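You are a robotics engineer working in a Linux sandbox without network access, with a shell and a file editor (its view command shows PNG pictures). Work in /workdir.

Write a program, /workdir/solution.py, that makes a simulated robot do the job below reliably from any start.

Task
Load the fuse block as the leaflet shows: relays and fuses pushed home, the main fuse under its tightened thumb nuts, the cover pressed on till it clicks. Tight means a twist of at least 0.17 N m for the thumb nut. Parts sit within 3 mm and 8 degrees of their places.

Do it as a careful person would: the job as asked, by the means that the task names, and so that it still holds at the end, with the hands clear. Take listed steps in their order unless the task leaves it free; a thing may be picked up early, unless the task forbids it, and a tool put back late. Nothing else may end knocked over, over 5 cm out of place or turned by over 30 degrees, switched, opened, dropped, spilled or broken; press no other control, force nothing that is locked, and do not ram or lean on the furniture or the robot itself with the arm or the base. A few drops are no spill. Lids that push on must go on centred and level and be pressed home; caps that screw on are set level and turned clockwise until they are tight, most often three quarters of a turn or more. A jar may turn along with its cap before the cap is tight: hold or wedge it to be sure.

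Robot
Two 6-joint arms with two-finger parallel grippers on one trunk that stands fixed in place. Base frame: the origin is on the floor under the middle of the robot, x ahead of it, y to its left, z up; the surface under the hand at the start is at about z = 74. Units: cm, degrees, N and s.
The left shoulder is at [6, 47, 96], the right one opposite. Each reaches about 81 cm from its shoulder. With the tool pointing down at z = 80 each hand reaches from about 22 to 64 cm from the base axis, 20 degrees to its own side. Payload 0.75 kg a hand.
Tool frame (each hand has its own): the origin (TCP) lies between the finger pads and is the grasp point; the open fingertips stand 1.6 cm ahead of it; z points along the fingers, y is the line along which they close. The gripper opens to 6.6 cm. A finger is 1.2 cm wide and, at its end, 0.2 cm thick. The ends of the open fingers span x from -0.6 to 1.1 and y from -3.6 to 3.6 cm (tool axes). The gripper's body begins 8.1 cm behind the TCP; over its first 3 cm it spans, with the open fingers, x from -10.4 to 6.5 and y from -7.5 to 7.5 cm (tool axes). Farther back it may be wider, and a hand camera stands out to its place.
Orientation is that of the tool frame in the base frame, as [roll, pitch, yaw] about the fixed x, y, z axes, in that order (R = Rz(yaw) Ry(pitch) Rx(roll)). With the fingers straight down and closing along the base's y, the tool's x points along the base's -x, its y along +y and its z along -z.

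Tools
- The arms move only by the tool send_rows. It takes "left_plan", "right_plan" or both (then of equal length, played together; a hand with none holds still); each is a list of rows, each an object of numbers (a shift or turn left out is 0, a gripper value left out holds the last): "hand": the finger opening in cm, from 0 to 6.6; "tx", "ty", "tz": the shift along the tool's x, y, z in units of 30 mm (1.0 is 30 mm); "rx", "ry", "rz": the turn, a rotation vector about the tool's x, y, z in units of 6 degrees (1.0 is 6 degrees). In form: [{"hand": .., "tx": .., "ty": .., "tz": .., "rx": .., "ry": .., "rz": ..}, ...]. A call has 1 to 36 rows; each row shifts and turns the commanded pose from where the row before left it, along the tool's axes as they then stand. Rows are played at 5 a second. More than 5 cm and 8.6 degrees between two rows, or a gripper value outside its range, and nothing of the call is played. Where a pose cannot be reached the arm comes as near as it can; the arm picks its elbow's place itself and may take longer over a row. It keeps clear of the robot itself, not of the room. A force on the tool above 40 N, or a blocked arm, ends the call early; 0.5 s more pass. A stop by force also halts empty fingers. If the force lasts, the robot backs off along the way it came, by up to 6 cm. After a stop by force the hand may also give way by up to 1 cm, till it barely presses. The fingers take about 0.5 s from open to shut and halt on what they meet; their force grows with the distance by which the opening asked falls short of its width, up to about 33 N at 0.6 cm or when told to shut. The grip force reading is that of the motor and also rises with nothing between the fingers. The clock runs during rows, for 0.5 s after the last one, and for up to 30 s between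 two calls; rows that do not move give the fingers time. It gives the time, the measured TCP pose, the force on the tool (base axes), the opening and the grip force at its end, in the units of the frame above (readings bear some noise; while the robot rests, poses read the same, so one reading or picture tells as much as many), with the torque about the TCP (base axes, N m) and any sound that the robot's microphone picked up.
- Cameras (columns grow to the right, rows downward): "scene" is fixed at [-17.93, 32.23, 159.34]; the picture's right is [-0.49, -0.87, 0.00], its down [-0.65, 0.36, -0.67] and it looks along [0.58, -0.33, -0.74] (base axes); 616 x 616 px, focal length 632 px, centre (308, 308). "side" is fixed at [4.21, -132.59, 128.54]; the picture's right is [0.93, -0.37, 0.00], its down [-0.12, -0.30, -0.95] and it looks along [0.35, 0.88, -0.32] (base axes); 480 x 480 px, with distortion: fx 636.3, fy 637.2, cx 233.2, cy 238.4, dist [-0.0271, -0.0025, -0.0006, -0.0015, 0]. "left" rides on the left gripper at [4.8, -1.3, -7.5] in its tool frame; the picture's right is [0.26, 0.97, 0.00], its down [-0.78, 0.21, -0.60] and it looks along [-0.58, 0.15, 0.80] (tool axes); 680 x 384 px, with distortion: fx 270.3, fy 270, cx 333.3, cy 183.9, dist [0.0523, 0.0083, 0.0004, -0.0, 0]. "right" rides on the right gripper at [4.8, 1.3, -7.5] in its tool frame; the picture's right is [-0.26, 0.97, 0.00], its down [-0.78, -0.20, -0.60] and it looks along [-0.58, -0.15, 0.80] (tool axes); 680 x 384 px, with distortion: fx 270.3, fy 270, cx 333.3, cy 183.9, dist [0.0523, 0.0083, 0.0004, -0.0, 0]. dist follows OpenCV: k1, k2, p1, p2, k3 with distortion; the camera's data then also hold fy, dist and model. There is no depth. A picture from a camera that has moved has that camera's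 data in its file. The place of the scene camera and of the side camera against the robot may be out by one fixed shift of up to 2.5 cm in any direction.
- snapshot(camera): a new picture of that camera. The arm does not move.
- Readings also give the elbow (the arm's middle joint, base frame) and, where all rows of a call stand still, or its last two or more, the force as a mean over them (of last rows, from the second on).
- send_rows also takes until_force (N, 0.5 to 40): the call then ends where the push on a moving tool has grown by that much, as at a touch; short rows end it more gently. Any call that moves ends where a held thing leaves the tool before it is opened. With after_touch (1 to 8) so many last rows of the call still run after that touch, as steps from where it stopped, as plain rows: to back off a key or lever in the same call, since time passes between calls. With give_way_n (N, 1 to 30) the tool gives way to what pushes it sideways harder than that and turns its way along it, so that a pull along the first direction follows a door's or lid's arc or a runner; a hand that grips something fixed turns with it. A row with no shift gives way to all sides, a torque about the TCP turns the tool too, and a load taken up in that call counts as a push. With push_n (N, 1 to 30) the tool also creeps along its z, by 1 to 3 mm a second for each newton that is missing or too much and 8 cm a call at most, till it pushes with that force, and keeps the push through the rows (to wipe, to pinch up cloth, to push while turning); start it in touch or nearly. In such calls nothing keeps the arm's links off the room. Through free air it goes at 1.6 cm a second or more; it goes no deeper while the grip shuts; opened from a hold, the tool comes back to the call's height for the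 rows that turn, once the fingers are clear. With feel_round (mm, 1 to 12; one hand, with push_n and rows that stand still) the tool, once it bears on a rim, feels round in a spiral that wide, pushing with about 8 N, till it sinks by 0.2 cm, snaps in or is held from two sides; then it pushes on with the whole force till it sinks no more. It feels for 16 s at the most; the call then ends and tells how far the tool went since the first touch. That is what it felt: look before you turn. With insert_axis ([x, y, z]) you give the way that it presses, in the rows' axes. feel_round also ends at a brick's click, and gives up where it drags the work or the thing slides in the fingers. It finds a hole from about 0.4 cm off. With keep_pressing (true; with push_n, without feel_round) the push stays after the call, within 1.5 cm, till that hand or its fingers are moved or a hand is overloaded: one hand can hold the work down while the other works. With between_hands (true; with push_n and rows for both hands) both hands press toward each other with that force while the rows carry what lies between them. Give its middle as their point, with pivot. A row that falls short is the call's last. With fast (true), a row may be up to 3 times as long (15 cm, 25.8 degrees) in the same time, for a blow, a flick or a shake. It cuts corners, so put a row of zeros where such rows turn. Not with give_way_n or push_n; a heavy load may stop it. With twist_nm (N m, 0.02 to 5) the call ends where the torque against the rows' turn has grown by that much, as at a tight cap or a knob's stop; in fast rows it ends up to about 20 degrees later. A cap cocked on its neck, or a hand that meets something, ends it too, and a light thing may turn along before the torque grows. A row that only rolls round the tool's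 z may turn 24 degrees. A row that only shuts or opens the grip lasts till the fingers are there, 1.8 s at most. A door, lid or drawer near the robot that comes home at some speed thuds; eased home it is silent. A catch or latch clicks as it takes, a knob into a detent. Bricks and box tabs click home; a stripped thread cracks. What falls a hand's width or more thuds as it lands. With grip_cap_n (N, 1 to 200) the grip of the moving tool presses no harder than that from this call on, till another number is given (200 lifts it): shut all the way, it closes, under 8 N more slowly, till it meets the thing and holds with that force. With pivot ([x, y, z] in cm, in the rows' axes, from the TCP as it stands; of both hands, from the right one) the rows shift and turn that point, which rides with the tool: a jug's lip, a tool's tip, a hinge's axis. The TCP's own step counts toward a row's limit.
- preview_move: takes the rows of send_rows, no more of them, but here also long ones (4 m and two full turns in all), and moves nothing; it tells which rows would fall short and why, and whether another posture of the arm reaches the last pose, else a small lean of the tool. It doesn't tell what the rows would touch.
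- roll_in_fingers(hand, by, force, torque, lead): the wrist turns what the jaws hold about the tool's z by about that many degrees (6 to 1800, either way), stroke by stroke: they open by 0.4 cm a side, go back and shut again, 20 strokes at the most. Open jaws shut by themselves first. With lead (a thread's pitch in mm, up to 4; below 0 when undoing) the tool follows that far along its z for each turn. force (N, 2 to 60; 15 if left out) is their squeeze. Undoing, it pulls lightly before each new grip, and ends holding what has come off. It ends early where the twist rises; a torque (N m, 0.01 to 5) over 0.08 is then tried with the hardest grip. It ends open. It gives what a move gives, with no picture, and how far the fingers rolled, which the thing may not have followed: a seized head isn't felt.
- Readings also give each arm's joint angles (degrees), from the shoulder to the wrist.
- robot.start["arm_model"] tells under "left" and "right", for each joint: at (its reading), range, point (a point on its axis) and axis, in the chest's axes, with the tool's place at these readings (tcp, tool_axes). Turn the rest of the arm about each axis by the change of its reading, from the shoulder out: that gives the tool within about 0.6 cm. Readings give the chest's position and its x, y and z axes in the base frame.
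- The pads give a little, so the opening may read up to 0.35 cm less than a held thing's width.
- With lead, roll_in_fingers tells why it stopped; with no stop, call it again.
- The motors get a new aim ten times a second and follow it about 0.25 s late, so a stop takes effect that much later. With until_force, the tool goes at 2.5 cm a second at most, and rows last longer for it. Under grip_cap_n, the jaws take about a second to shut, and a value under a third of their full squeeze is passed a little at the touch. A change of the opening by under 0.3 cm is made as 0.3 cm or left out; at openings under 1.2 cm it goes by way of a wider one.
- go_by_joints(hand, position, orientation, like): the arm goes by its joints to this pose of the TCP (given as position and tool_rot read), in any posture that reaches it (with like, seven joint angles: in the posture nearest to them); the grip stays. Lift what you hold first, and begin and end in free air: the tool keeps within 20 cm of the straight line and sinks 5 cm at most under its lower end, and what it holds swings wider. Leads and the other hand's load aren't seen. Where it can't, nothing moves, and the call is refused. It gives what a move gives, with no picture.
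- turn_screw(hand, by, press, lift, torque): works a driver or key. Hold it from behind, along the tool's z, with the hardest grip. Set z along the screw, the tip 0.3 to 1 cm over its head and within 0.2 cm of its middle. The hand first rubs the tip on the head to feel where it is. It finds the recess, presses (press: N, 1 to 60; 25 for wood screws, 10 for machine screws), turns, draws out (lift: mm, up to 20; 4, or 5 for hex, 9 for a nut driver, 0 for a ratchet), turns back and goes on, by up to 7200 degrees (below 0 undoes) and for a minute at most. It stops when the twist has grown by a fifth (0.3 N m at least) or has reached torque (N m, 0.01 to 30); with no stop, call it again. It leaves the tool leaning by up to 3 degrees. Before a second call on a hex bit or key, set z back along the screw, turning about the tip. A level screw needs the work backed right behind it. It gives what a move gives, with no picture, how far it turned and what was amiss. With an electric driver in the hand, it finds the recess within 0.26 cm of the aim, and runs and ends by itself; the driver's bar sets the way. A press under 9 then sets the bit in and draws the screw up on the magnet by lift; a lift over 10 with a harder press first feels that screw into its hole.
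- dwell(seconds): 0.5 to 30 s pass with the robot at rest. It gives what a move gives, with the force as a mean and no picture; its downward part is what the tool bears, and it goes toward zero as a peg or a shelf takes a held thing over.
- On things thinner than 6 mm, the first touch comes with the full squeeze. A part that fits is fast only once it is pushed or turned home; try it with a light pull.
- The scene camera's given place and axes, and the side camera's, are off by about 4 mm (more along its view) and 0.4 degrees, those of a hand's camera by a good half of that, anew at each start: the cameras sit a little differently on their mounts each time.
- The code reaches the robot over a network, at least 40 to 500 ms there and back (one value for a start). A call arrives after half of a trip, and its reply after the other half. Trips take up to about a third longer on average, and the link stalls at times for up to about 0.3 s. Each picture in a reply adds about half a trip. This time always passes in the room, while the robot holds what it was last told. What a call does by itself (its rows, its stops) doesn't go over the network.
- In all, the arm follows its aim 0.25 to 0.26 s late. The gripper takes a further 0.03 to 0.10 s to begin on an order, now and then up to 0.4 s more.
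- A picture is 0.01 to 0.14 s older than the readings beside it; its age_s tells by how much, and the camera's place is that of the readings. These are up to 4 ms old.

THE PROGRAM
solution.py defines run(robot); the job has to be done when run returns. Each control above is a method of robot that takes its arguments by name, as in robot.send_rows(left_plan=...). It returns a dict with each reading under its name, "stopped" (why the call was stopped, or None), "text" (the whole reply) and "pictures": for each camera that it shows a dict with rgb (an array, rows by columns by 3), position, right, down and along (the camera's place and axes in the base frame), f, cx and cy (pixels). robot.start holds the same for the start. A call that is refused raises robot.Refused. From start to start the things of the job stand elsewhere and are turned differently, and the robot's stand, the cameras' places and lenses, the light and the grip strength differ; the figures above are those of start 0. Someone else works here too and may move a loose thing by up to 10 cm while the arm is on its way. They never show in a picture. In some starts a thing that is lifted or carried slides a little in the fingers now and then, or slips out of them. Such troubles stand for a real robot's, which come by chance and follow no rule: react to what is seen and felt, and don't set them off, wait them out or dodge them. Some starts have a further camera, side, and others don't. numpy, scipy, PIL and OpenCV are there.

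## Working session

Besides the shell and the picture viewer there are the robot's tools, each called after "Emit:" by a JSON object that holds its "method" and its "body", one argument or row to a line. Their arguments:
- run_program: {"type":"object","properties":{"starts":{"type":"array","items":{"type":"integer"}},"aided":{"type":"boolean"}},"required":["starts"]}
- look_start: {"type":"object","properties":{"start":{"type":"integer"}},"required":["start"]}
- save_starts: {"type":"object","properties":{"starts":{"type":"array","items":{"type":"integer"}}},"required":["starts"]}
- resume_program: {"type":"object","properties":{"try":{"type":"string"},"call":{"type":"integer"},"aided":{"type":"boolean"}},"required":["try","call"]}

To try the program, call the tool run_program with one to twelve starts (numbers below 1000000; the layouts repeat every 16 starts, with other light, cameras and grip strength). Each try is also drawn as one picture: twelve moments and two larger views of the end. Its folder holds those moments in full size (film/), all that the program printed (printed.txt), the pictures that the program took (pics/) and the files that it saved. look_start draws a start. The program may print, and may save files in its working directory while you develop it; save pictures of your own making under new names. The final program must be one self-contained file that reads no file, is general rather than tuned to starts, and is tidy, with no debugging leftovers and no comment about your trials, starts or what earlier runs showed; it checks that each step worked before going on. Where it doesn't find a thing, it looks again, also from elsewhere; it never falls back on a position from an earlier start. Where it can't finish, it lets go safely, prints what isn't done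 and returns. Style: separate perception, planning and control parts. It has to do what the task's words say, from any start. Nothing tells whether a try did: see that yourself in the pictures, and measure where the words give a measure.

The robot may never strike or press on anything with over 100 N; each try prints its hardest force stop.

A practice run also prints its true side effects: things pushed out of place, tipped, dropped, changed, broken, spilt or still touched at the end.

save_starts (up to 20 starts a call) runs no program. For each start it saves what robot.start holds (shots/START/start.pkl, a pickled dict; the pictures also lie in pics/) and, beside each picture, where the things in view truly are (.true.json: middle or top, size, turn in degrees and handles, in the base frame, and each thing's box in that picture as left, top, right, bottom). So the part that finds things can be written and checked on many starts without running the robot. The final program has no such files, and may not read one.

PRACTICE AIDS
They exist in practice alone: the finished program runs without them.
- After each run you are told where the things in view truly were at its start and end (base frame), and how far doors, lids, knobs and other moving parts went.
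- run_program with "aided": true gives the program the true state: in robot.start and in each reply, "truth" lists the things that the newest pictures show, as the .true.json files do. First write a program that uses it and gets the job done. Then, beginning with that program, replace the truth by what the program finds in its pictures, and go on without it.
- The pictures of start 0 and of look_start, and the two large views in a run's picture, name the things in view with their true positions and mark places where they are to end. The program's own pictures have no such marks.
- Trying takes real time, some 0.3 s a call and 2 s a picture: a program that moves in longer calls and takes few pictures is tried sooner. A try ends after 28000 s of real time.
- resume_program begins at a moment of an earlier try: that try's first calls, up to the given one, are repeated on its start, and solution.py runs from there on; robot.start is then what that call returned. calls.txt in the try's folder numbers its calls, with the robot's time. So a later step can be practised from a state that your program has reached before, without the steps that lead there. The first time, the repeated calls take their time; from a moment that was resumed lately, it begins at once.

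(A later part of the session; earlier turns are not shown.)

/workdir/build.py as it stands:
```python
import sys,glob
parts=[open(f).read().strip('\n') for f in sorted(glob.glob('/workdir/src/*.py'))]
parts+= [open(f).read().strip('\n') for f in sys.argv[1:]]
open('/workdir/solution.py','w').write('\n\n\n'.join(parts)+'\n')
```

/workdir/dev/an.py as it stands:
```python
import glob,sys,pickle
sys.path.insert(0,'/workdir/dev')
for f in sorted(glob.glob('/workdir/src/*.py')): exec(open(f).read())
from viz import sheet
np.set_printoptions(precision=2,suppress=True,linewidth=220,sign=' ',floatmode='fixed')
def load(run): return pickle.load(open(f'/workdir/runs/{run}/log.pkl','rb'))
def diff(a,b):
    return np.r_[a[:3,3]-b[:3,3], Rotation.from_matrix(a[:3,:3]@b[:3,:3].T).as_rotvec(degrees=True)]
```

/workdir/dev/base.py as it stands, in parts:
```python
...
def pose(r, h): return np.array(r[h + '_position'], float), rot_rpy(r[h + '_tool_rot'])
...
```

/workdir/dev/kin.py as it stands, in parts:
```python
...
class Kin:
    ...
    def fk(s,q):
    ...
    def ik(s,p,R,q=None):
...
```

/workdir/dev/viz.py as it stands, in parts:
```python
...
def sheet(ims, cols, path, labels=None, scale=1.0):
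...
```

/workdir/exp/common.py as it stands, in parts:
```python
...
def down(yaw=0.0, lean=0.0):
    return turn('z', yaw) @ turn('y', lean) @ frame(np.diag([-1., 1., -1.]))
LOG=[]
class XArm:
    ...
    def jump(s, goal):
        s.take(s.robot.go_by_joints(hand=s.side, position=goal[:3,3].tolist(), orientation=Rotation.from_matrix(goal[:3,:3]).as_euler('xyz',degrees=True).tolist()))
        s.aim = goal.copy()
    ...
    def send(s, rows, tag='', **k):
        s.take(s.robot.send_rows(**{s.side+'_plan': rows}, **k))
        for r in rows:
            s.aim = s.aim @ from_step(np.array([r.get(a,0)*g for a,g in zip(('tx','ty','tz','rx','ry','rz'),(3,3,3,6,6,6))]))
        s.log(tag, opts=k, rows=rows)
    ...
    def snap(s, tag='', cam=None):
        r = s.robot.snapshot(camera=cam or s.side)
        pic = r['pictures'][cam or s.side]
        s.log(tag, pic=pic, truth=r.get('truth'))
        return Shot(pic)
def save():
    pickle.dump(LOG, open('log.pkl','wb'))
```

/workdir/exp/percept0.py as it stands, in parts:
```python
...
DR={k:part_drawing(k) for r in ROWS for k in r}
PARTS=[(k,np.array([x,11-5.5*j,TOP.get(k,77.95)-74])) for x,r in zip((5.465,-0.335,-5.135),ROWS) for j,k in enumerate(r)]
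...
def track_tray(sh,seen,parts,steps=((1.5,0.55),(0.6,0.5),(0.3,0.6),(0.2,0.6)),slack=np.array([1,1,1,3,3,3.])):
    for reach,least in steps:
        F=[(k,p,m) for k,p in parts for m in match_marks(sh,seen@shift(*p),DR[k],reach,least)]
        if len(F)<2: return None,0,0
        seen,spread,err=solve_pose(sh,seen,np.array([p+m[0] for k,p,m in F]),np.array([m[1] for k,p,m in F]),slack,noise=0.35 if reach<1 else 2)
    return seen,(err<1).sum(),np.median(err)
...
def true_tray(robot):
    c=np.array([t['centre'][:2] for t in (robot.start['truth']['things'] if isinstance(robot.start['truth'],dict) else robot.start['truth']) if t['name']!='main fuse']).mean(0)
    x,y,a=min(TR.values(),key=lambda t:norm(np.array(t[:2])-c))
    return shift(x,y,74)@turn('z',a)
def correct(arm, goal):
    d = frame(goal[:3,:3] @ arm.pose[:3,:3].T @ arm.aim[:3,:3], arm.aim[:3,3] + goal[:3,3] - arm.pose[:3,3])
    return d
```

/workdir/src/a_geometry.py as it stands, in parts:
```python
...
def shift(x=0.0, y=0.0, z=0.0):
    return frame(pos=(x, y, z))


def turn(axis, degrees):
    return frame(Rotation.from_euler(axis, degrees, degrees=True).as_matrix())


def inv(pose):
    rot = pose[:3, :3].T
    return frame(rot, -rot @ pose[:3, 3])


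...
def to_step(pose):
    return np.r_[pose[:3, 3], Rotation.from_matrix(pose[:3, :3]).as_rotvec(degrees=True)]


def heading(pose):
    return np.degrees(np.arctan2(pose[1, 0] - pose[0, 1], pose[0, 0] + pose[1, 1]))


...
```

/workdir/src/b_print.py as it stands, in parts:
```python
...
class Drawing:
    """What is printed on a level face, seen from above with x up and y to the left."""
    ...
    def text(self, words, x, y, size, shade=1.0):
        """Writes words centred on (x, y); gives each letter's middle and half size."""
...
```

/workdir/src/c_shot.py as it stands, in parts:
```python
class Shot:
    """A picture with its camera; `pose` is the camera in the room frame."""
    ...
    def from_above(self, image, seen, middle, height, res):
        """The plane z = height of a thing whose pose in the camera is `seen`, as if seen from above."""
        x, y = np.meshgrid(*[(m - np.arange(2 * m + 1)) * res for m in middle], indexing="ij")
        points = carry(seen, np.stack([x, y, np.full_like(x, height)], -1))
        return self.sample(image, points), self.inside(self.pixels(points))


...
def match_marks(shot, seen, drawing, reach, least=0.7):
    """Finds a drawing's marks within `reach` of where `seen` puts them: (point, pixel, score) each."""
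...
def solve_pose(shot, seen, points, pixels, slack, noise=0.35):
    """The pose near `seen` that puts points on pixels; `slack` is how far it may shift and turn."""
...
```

View /workdir/runs/008_start0/film.png

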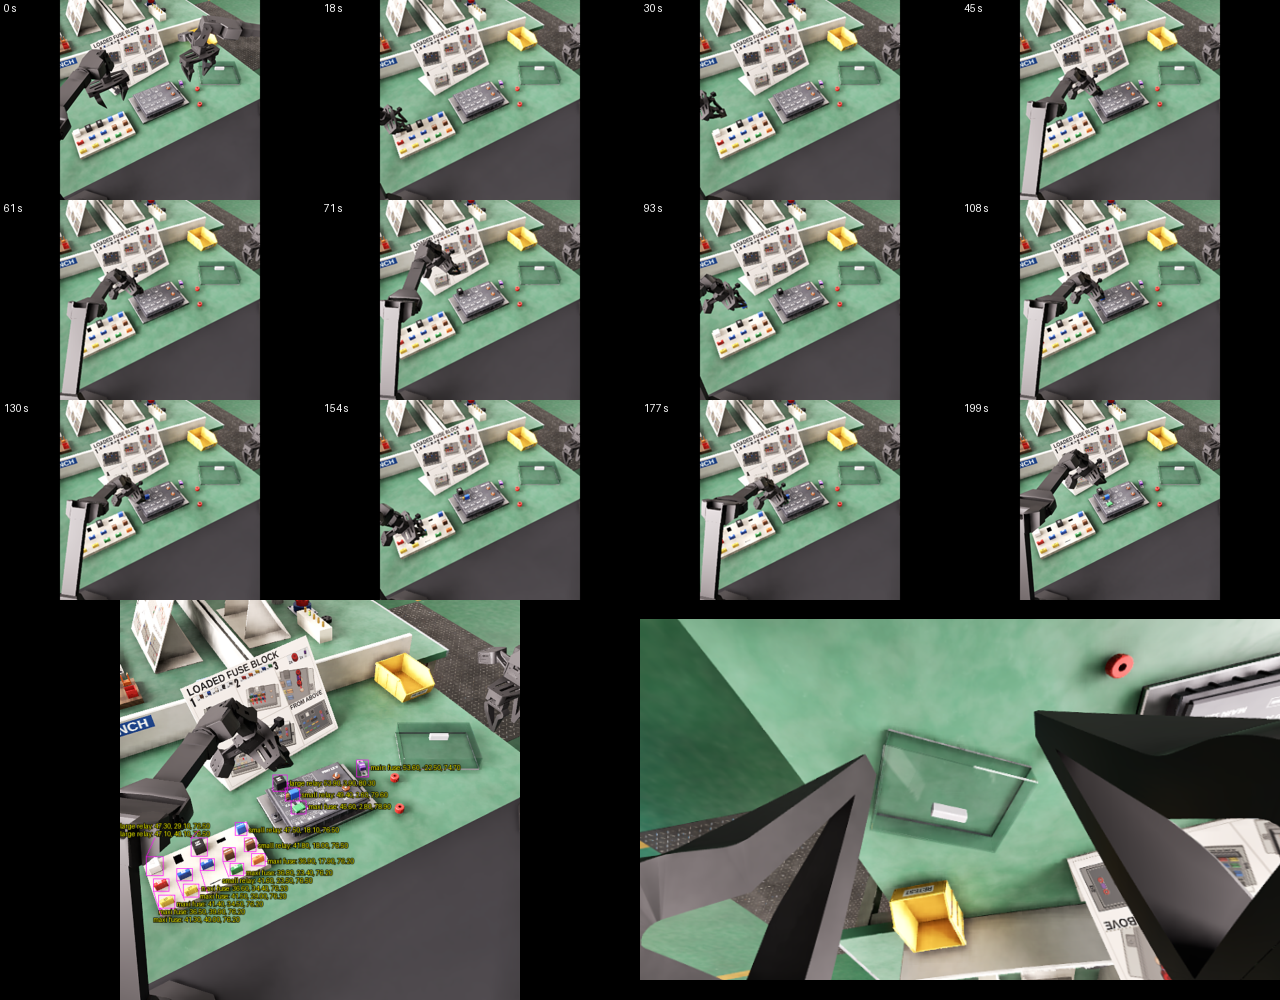

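```bash
cd /workdir; head -30 runs/008_start0/printed.txt | cut -c1-150; cat > /tmp/a1.py <<'E'
exec(open('/workdir/dev/an.py').read())
L=load('008_start0')
P=[l for l in L if 'pic' in l]
print([(i,l['tag']) for i,l in enumerate(P)])
def crop(l): return l['pic']['rgb'][20:300,170:510]
ids=[i for i,l in enumerate(P) if l['tag'] in('at','closed','lifted','over3','touch','relaxed','opened','left')]
sheet([crop(P[i]) for i in ids],4,'/tmp/a.png',[f"{i} {P[i]['tag']}" for i in ids],1.1)
E
python3 /tmp/a1.py
```

```text
survey 73 0.1
survey 14 0.09
above 6 0.09
near 6 0.06
at 4 0.25
closed 3 0.04
grip [-0.28  0.5  -0.23 -0.83  0.48  0.29] 2.7
over 50 0.17
over2 47 0.2
over3 43 0.21
err [ 0.06  0.07  1.61 -0.16 -0.16  0.03]
touch 43 0.2
err [ 0.07  0.03  1.37 -0.48 -0.33  0.05] [ 7. -3.  6.] None []
pushed 46 0.24
err [ 0.22 -0.06  1.36 -1.05 -0.54  0.32] [ 3. -0. 12.] None []
pushed 46 0.22
err [ 0.39 -0.23  1.29 -1.54 -0.87  0.66] [ 2.  1. 16.] None []
pushed 45 0.24
err [ 0.42 -0.45  1.16 -2.05 -1.08  0.85] [ 1.  1. 19.] None []
pushed 47 0.24
err [ 0.62 -0.56  1.11 -2.54 -1.35  1.11] [-3.  4. 23.] None []
pushed 46 0.25
err [ 0.7  -0.65  1.15 -2.99 -2.13  0.81] [-9.  9. 30.] None []
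pushed 46 0.23
err [ 0.95 -0.84  1.12 -3.68 -2.4   1.17] [ 1. -0. -0.] stopped in row 5 (left hand): the force on the tool passed its limit at 40 N (the readings are
pushed 46 0.24
relaxed 47 0.22
above 7 0.12
near 5 0.26
at 4 0.03
[(0, 'survey'), (1, 'survey'), (2, 'above'), (3, 'near'), (4, 'at'), (5, 'closed'), (6, 'lifted'), (7, 'over'), (8, 'over2'), (9, 'over3'), (10, 'touch'), (11, 'pushed'), (12, 'pushed'), (13, 'pushed'), (14, 'pushed'), (15, 'pushed'), (16, 'pushed'), (17, 'pushed'), (18, 'relaxed'), (19, 'opened'), (20, 'left'), (21, 'above'), (22, 'near'), (23, 'at'), (24, 'closed'), (25, 'lifted'), (26, 'over'), (27, 'over2'), (28, 'over3'), (29, 'touch'), (30, 'pushed'), (31, 'pushed'), (32, 'pushed'), (33, 'pushed'), (34, 'pushed'), (35, 'pushed'), (36, 'pushed'), (37, 'relaxed'), (38, 'opened'), (39, 'left'), (40, 'above'), (41, 'near'), (42, 'at'), (43, 'closed'), (44, 'lifted'), (45, 'over'), (46, 'over2'), (47, 'over3'), (48, 'touch'), (49, 'pushed'), (50, 'pushed'), (51, 'pushed'), (52, 'pushed'), (53, 'pushed'), (54, 'pushed'), (55, 'pushed'), (56, 'relaxed'), (57, 'opened'), (58, 'left')]
```

View /tmp/a.png

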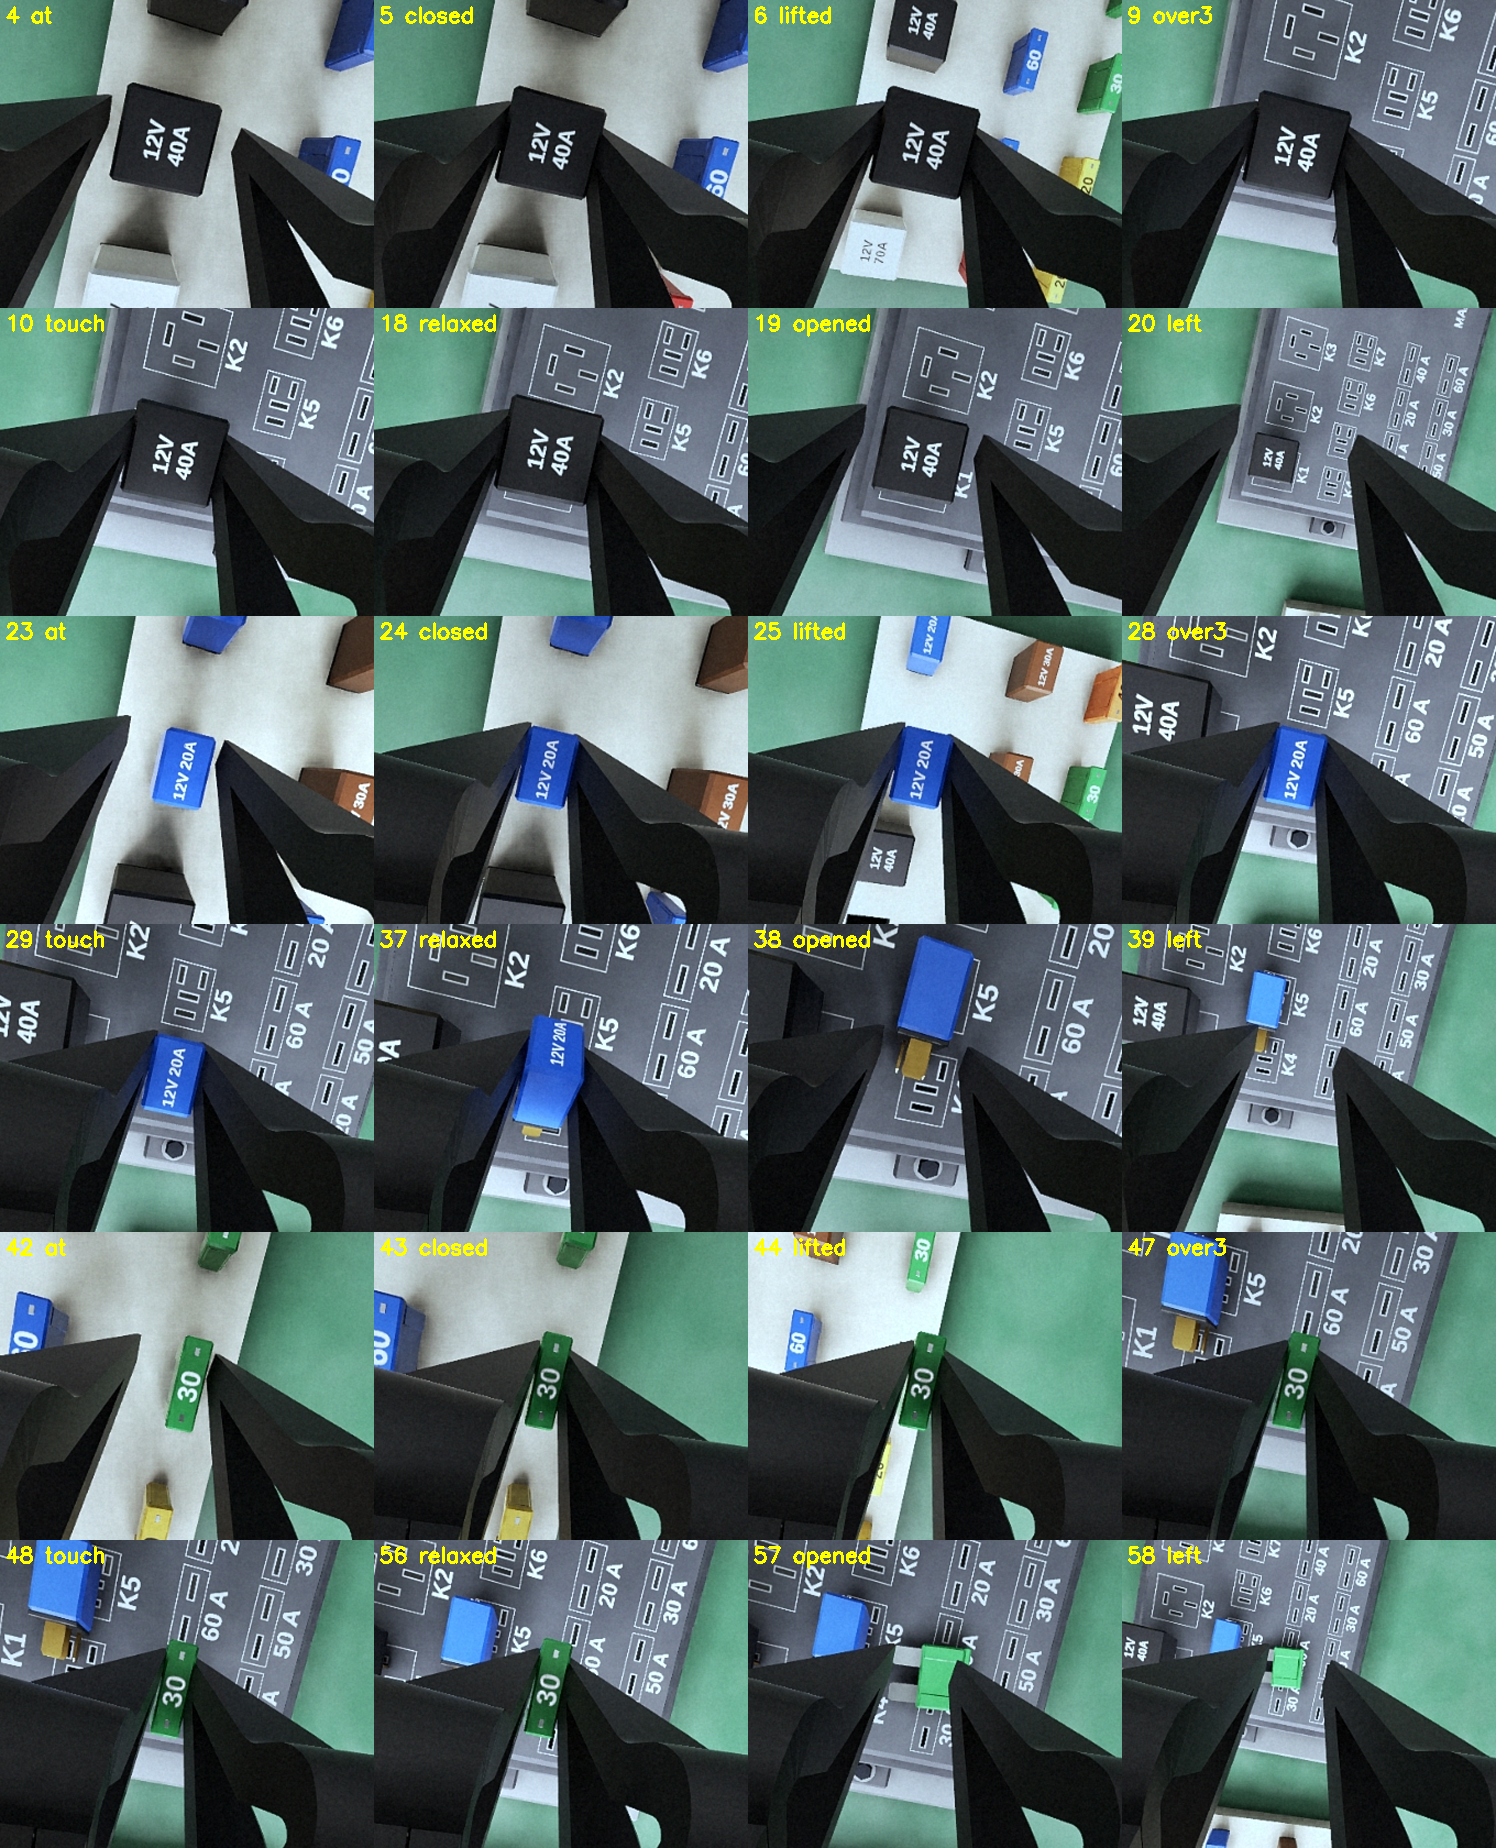

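```bash
cd /workdir; cat > /tmp/a1.py <<'E'
exec(open('/workdir/dev/an.py').read())
L=load('008_start0')
P=[l for l in L if 'pic' in l]
ims=[P[21]['pic']['rgb'][150:384,200:480],P[40]['pic']['rgb'][100:334,0:280],P[38]['pic']['rgb'][20:254,200:480],P[57]['pic']['rgb'][20:254,200:480],P[45]['pic']['rgb'][20:254,150:430],P[47]['pic']['rgb'][0:234,150:430]]
sheet(ims,2,'/tmp/a.png',None,2.6)
E
python3 /tmp/a1.py; ls runs/008_start0/film
```

```text
00_0s.png
01_18s.png
02_30s.png
03_45s.png
04_61s.png
05_71s.png
06_93s.png
07_108s.png
08_130s.png
09_154s.png
10_177s.png
11_199s.png
```

View /tmp/a.png

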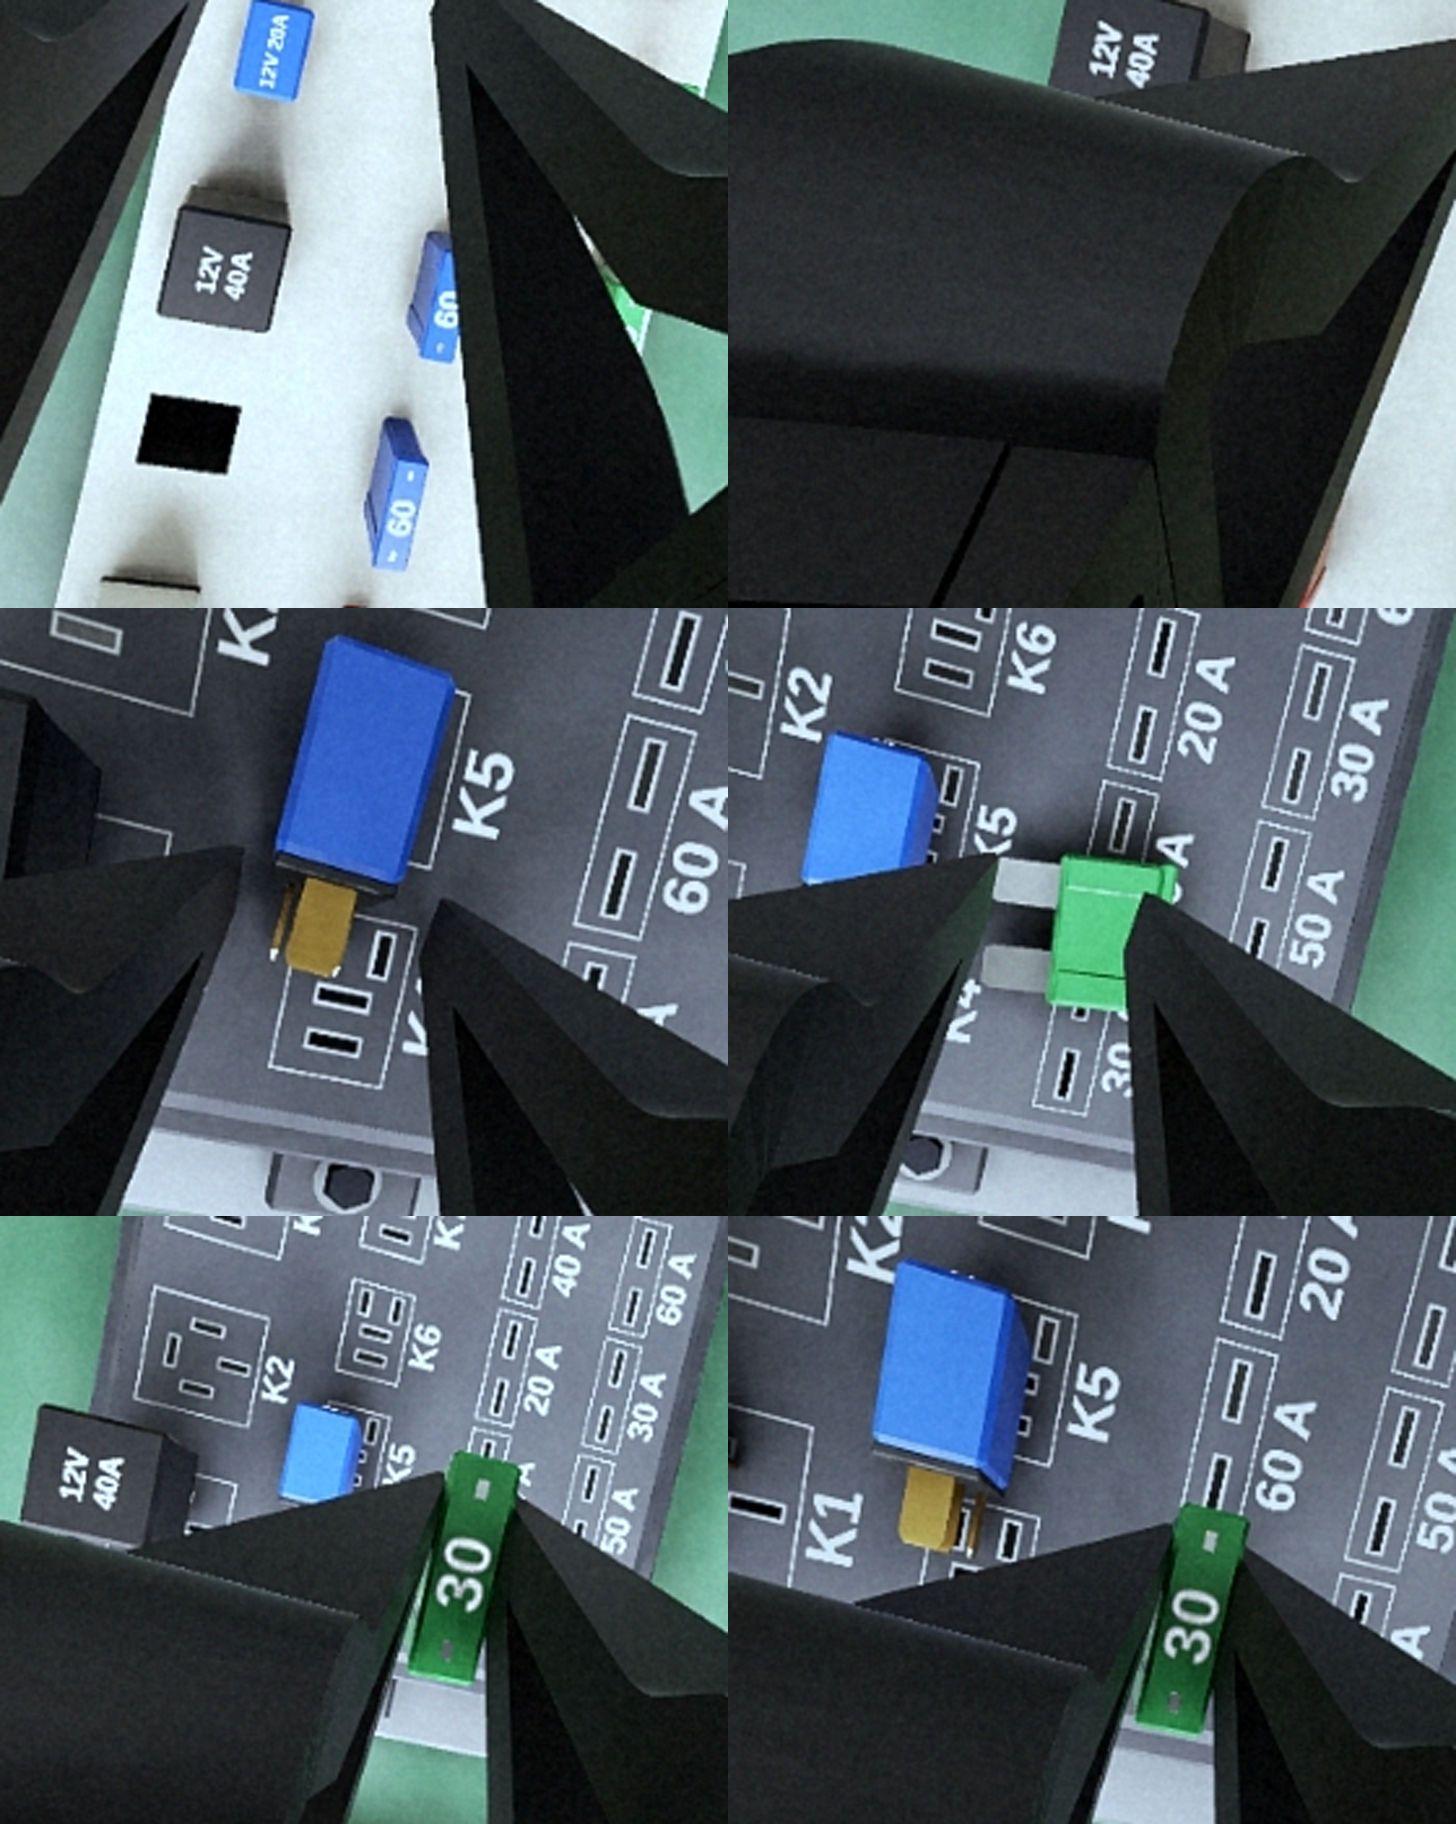

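```bash
cd /workdir; cat > /tmp/a1.py <<'E'
exec(open('/workdir/dev/an.py').read())
exec(open('/workdir/exp/common.py').read()); exec(open('/workdir/exp/percept0.py').read())
L=load('008_start0')
P=[l for l in L if 'pic' in l]
def fine(k):
    dark=k in('W','20','40')
    d=Drawing((1.8,1.8),0,0.02,0.8 if dark else 0.3); sh=0. if dark else 1.
    if k in 'WK':
        d.marks=d.text('12V',0.42,0,0.66,sh)+d.text('70A' if k=='W' else '40A',-0.42,0,0.66,sh)
    elif k in 'bn':
        d.marks=d.text('12V 20A' if k=='b' else '12V 30A',0,0,0.5,sh)
    else:
        d.marks=d.text(k,0,0,0.87,sh)
    return d
ims=[]
for k,h,ids,sock,tall in (('K',-0.2,[4,5,6,7,8,9,10,11,13,16],(5.41,8.31),3.6),('b',-0.2,[23,24,25,26,27,28,29,30,32,35],(1.0,8.6),3.7),('30',0.1,[42,43,44,45,46,47,48,49,51,54],(-2.8,8.6),3.45)):
    d=fine(k)
    for i in ids:
        l=P[i]; sh=Shot(l['pic']); G=shift(0,0.4,h)@down(90,30)
        seen=inv(sh.pose)@l['pose']@inv(G)
        m=match_marks(sh,seen,DR[k],0.8,0.4)
        if not m: print(k,i,'none'); continue
        seen,_,_=solve_pose(sh,seen,np.array([m[0][0]]),np.array([m[0][1]]),np.array([1,1,.1,.01,.01,.01]))
        for reach in(0.15,0.08,0.06):
            F=match_marks(sh,seen,d,reach,0.6)
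            seen,sp,err=solve_pose(sh,seen,np.array([f[0] for f in F]),np.array([f[1] for f in F]),np.array([1,1,.5,.1,.1,3]),noise=0.15)
        g=to_step(inv(seen)@inv(sh.pose)@l['pose']@inv(down(90,30)))
        e=to_step(inv(l['B']@shift(*sock))@sh.pose@seen@shift(z=-tall)) if 'B' in l else ''
        print(k,i,l['tag'],len(F),np.round([f[2] for f in F],2).min(),err.max().round(2),g,e)
        if l['tag'] in('at','over3'):
            v,_=sh.from_above(sh.rgb,seen,np.array([180,180]),0,0.01); v=(255*(v/255)**.6).astype(np.uint8)
            hx,hy=(140,140) if k in 'WK' else (80,115) if k in 'bn' else (45,146)
            for sx in(-1,1):
                for sy in (-1,1): cv2.drawMarker(v,(180+sy*hy,180+sx*hx),(255,0,255),cv2.MARKER_CROSS,24,1)
            ims.append(v)
sheet(ims[0::2]+ims[1::2],3,'/tmp/a.png',None,1.3)
E
python3 /tmp/a1.py
```

```text
K 4 at 4 0.74 1.78 [-0.35  0.51  1.56  0.00  0.00 -0.04] 
K 5 closed 4 0.74 1.75 [ 0.13  0.49  1.64  0.00  0.00  0.56] 
K 6 lifted 4 0.73 1.75 [ 0.11  0.52  1.64  0.00  0.00  0.44] 
K 7 over 6 0.76 1.93 [ 0.14  0.37  1.90  0.00  0.00 -0.56] [ 0.10  0.50  1.37 -0.36  0.78  0.77]
K 8 over2 6 0.75 1.96 [ 0.08  0.38  1.88  0.00  0.00 -0.69] [-0.28  0.34 -0.23 -0.51  0.78  1.08]
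K 9 over3 6 0.76 1.94 [ 0.13  0.38  1.87  0.00  0.00 -0.67] [-0.36  0.08 -1.58 -1.00  0.32  0.98]
K 10 touch 6 0.76 1.94 [ 0.10  0.38  1.87  0.00  0.00 -0.68] [-0.31  0.02 -1.82 -1.31  0.15  1.01]
K 11 pushed 5 0.76 1.45 [ 0.09  0.41  1.64  0.00  0.00 -1.92] [-0.12 -0.16 -1.61 -1.89 -0.03  2.51]
K 13 pushed 5 0.75 1.62 [ 0.07  0.56  1.59  0.00  0.00 -1.12] [ 0.15 -0.79 -1.74 -2.89 -0.58  2.23]
K 16 pushed 6 0.77 1.88 [ 0.03  0.57  1.56  0.00  0.00 -0.41] [ 0.83 -1.34 -1.75 -4.53 -1.91  1.83]
b 23 at 6 0.93 0.24 [ 0.31  0.28  0.71  0.00 -0.00  0.06] 
b 24 closed 6 0.92 0.27 [-0.07  0.23  0.71  0.00  0.00 -0.50] 
b 25 lifted 6 0.92 0.31 [-0.07  0.25  0.67  0.00 -0.00 -0.30] 
b 26 over 6 0.92 0.28 [-0.03  0.26  0.71  0.00 -0.00 -0.21] [ 0.89 -0.41  7.86 -3.09 -3.09  0.60]
b 27 over2 6 0.92 0.3 [-0.06  0.27  0.70  0.00 -0.00 -0.29] [ 0.52 -0.01  0.65  0.77  0.29 -0.45]
b 28 over3 6 0.93 0.28 [-0.03  0.28  0.70  0.00 -0.00 -0.18] [ 0.49 -0.13  0.02  0.25 -0.32 -0.40]
b 29 touch 6 0.93 0.28 [-0.04  0.26  0.71  0.00 -0.00 -0.16] [ 0.25 -0.10 -0.72  0.21 -0.47 -0.33]
b 30 pushed 6 0.93 0.26 [-0.05  0.24  0.66  0.00  0.00 -0.27] [ 0.36 -0.32 -0.72 -0.41 -0.65 -0.10]
b 32 pushed 6 0.93 0.28 [-0.03  0.31  0.63 -0.00 -0.00 -0.71] [ 0.96 -0.87 -0.71 -1.70 -1.43  0.78]
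b 35 pushed 6 0.87 0.56 [ 0.06  0.69  0.95 -0.00 -0.00 -3.07] [ 1.27 -2.45 -1.26 -3.27 -2.50  3.36]
30 42 at 2 0.95 0.0 [ 0.36  0.34  0.17  0.00 -0.00  0.18] 
30 43 closed 2 0.93 0.0 [-0.11  0.32  0.08  0.00 -0.00  0.23] 
30 44 lifted 2 0.92 0.0 [-0.12  0.33  0.02  0.00 -0.00  0.29] 
30 45 over 2 0.93 0.0 [-0.15  0.35  0.08  0.00 -0.00  0.26] [ 0.82 -0.45  8.40 -2.74 -2.77  0.07]
30 46 over2 2 0.94 0.0 [-0.10  0.34  0.10  0.00 -0.00  0.22] [ 0.45  0.14  1.51  0.47 -0.14 -0.32]
30 47 over3 2 0.93 0.0 [-0.12  0.32  0.06  0.00 -0.00  0.36] [ 0.35 -0.03  0.70  0.62 -0.07 -0.35]
30 48 touch 2 0.94 0.0 [-0.10  0.33  0.10  0.00 -0.00  0.29] [ 0.26 -0.05  0.05  0.34 -0.37 -0.76]
30 49 pushed 2 0.94 0.0 [-0.09  0.33  0.05  0.00 -0.00  0.13] [ 0.33 -0.19  0.00 -0.15 -0.55 -0.59]
30 51 pushed 2 0.94 0.0 [-0.14  0.36  0.03  0.00 -0.00  0.19] [ 0.93 -0.87 -0.01 -1.50 -1.45 -0.25]
30 54 pushed 2 0.95 0.0 [-0.16  0.36 -0.04  0.00 -0.00  0.03] [ 1.52 -1.64 -0.01 -2.92 -2.49  0.12]
```

View /tmp/a.png

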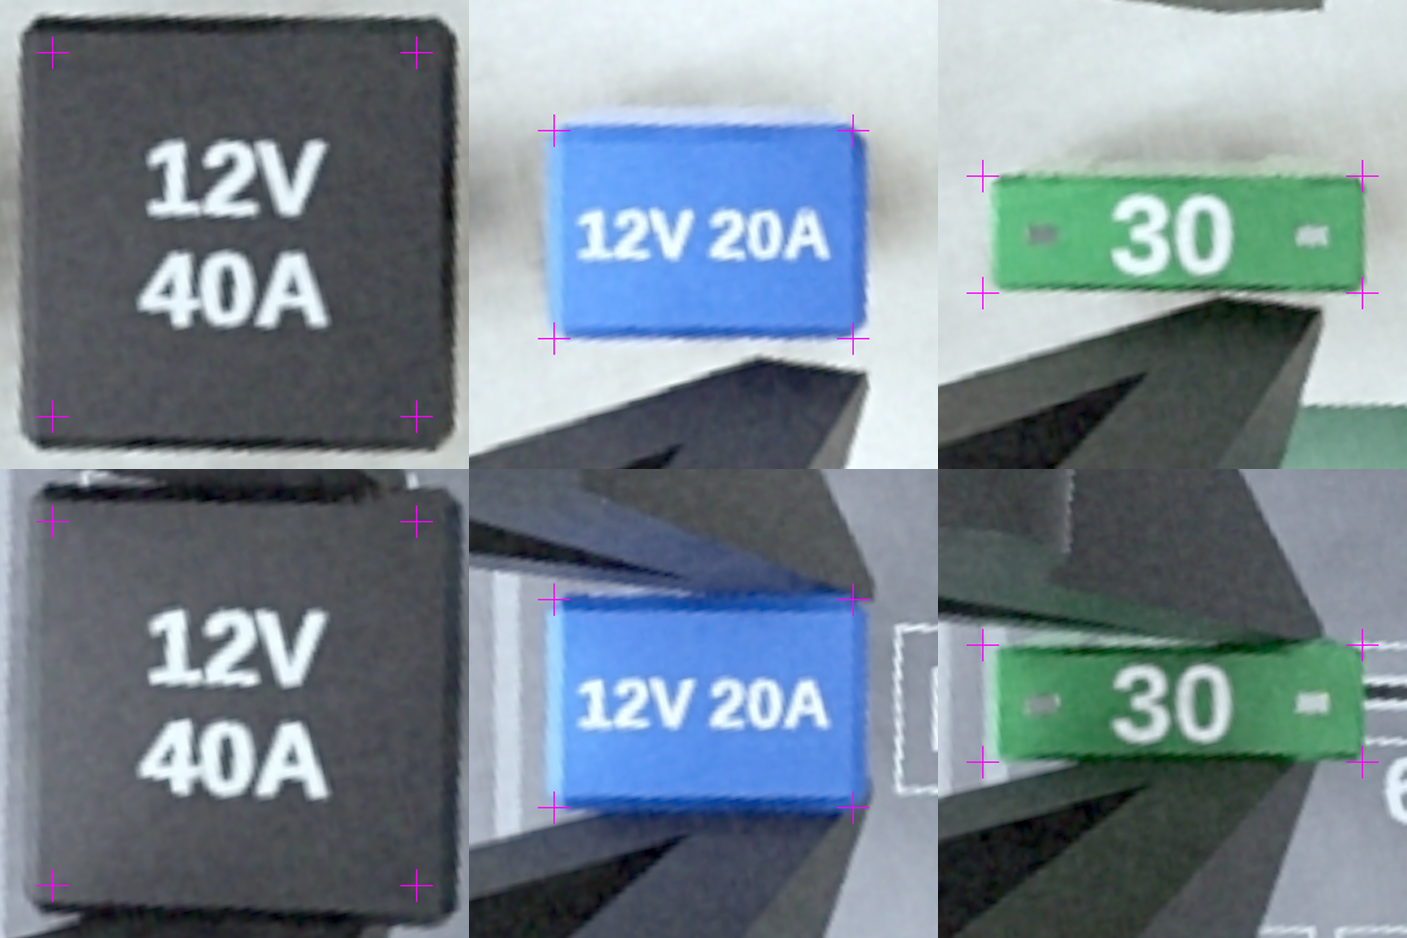

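```bash
cd /workdir; cat > exp/e3.py <<'E'
def run(robot):
    try: go(robot)
    finally: save()
def go(robot):
    L, R = XArm(robot,'left'), XArm(robot,'right')
    R.jump(shift(28,-42,102) @ down()); L.jump(shift(28,42,102) @ down())
    T = true_tray(robot)
    def look_tray(tag,**k):
        nonlocal T
        sh=L.snap(tag); seen,n,e=track_tray(sh,inv(sh.pose)@T,PARTS,**k)
        if seen is not None and n>=3: T=sh.pose@seen
        LOG[-1]['T']=T
    L.go(shift(*T[:2,3],92)@turn('z',heading(T))@down(90,30)); look_tray('survey')
    for g in (6.6,4.5,3,1.6,0.9,6.6):
        L.send([{'hand':g},{},{}]); L.snap('finger')
    for idx in (0,1,2,3,4,9,8,7,6,5,10,11,12,13,14):
        k,p=PARTS[idx]; G=shift(-0.9,0.4,2.6)@down(90,30)
        L.go(shift(z=3)@T@shift(*p)@G,step=2); L.go(correct(L,T@shift(*p)@G),step=0.5); look_tray('near',steps=((0.8,0.5),(0.3,0.6),(0.2,0.6))); LOG[-1]['idx']=idx
        L.go(shift(z=4)@L.aim)
    L.go(shift(28,42,102) @ down())
    R.go(shift(33,-20,88) @ down(-90,20))
    for g in (6.6,4.5,3,1.6,0.9,6.6):
        R.send([{'hand':g},{},{}]); R.snap('finger')
    for x,y,z,a,b in ((47,-10,88,-90,30),(48,-12,85,-90,30),(48,-12,85,-90,10),(46,-12,85,0,0),(46,-12,85,0,15),(50,-6,85,-90,30)):
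        R.go(shift(x,y,z+3) @ down(a,b)); R.go(shift(x,y,z) @ down(a,b)); R.snap('studs')
E
python3 build.py exp/common.py exp/percept0.py exp/e3.py
cat > /tmp/a1.py <<'E'
exec(open('/workdir/dev/an.py').read())
from kin import Kin
L=load('008_start0')
st=pickle.load(open(f'shots/0/start.pkl','rb')); k=Kin(st['arm_model']['left'])
X=[];Y=[];ok=True
for l in L[2:]:
    if l['r']['stopped']: break
    if 'pic' in l: continue
    q=np.array(l['r']['left_joint angles'])[k.keep]
    qr,_=k.ik(l['pose'][:3,3],l['pose'][:3,:3],q); qc,_=k.ik(l['aim'][:3,3],l['aim'][:3,:3],q)
    J=k.fk(qr)[2].copy(); J[:3]/=100
    tau=-J.T@np.r_[l['r']['left_force'],l['r']['left_moment']]
    print(f"{l['tag']:9s}",qr,qc-qr,tau, l['r']['left_moment'])
E
python3 /tmp/a1.py
```

```text
          [  12.24   10.81  111.92   35.38   57.01   83.27] [ 0.41 -1.68 -0.22  0.06  0.19  0.74] [ 0.82 -0.56  3.23 -0.33  2.61  0.08] [0.15, -0.36, 0.11]
          [   3.63   22.96  102.81   32.22   58.83   71.82] [ 0.26 -0.52 -1.16 -0.42  0.56  0.49] [-1.07 -0.80 -3.93  0.43 -1.99 -0.08] [-0.01, -0.3, 0.24]
          [   3.71   27.61  102.80   33.63   54.62   68.38] [ 0.18 -0.64  0.50  0.37 -0.43 -0.09] [ 0.12  2.05  1.56 -0.30 -0.13  0.03] [0.0, 0.32, -0.2]
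          [   4.22   29.64  106.05   36.78   49.88   64.16] [-0.05 -0.16 -0.23  0.01  0.26  0.18] [ 0.41  2.07  1.69 -0.22 -0.02  0.11] [-0.09, 0.27, -0.26]
          [   4.29   33.09  105.97   38.11   48.53   62.25] [-0.10 -0.16 -0.87  0.12  0.02 -0.12] [-0.57 -0.56 -3.56  0.66 -2.16  0.03] [-0.1, 0.26, -0.16]
close     [   4.33   33.09  105.78   38.08   48.35   62.39] [-0.13 -0.16 -0.68  0.15  0.20 -0.27] [-0.18  0.81 -0.32  0.09 -0.73  0.06] [-0.03, 0.25, -0.2]
lift      [   4.24   25.67  104.72   33.73   56.12   69.61] [-0.05 -1.68 -0.99 -0.12  0.80  0.11] [-0.12 -3.75 -2.06  0.53  0.63 -0.04] [0.04, -0.36, 0.23]
          [   4.60   19.25  101.32   30.64   64.40   75.91] [-0.41 -1.36 -1.21  0.10  0.75 -0.28] [ 0.26 -3.29 -1.96  0.62  0.58 -0.02] [-0.04, -0.31, 0.19]
          [  34.53   54.73   39.68   24.03   71.53  115.96] [ 0.08 -0.82 -0.32  0.02 -0.02  0.31] [-1.52 -3.20 -5.85  0.35 -4.88 -0.03] [-0.26, -0.22, 0.15]
          [  34.58   56.04   44.36   24.69   65.70  113.55] [ 0.04 -0.49 -0.48  0.36  0.21 -0.02] [ 0.53  2.79  2.48 -0.15  1.06  0.05] [0.3, 0.19, -0.16]
          [  34.89   56.14   47.41   25.47   62.64  112.29] [ 0.00 -0.94  0.47  0.64 -0.59 -0.49] [ 1.05  2.45  2.43  0.02  1.14  0.07] [0.32, 0.19, -0.18]
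          [  35.08   56.81   48.91   26.37   60.17  110.77] [-0.12 -0.78  0.18  0.48 -0.29 -0.31] [-0.77  0.63  0.25 -0.09 -0.19  0.06] [0.22, 0.05, -0.1]
          [  35.04   56.84   49.43   26.80   59.44  110.22] [-0.08 -0.18 -0.44  0.08  0.17  0.08] [ 1.37  4.82  3.85 -0.29  1.39  0.04] [0.26, 0.25, -0.18]
push      [  34.97   56.93   49.51   27.37   58.79  109.92] [-0.01  0.41 -0.27 -0.24 -0.01 -0.10] [ 0.85  7.18  4.15 -0.62  0.51 -0.01] [0.29, 0.32, -0.16]
push      [  34.97   57.18   49.31   27.75   58.16  109.81] [-0.01  0.87  0.10 -0.37 -0.16 -0.47] [ 0.83  9.71  5.27 -0.89  0.41 -0.06] [0.38, 0.37, -0.13]
push      [  35.06   57.32   49.51   28.26   57.37  109.51] [-0.10  1.47  0.02 -0.63 -0.13 -0.64] [ 0.73 11.27  5.96 -1.22  0.30 -0.09] [0.28, 0.49, -0.17]
push      [  35.02   57.53   49.36   28.71   56.84  109.32] [-0.06  2.04  0.22 -0.82 -0.34 -0.91] [ 0.39 12.93  5.90 -1.47 -0.60 -0.10] [0.21, 0.6, -0.23]
push      [  35.03   57.51   49.60   29.09   56.04  108.36] [-0.06  2.87 -0.03 -0.96 -0.23 -0.40] [ 0.19 16.23  6.42 -1.69 -1.65 -0.05] [0.24, 0.62, -0.3]
```

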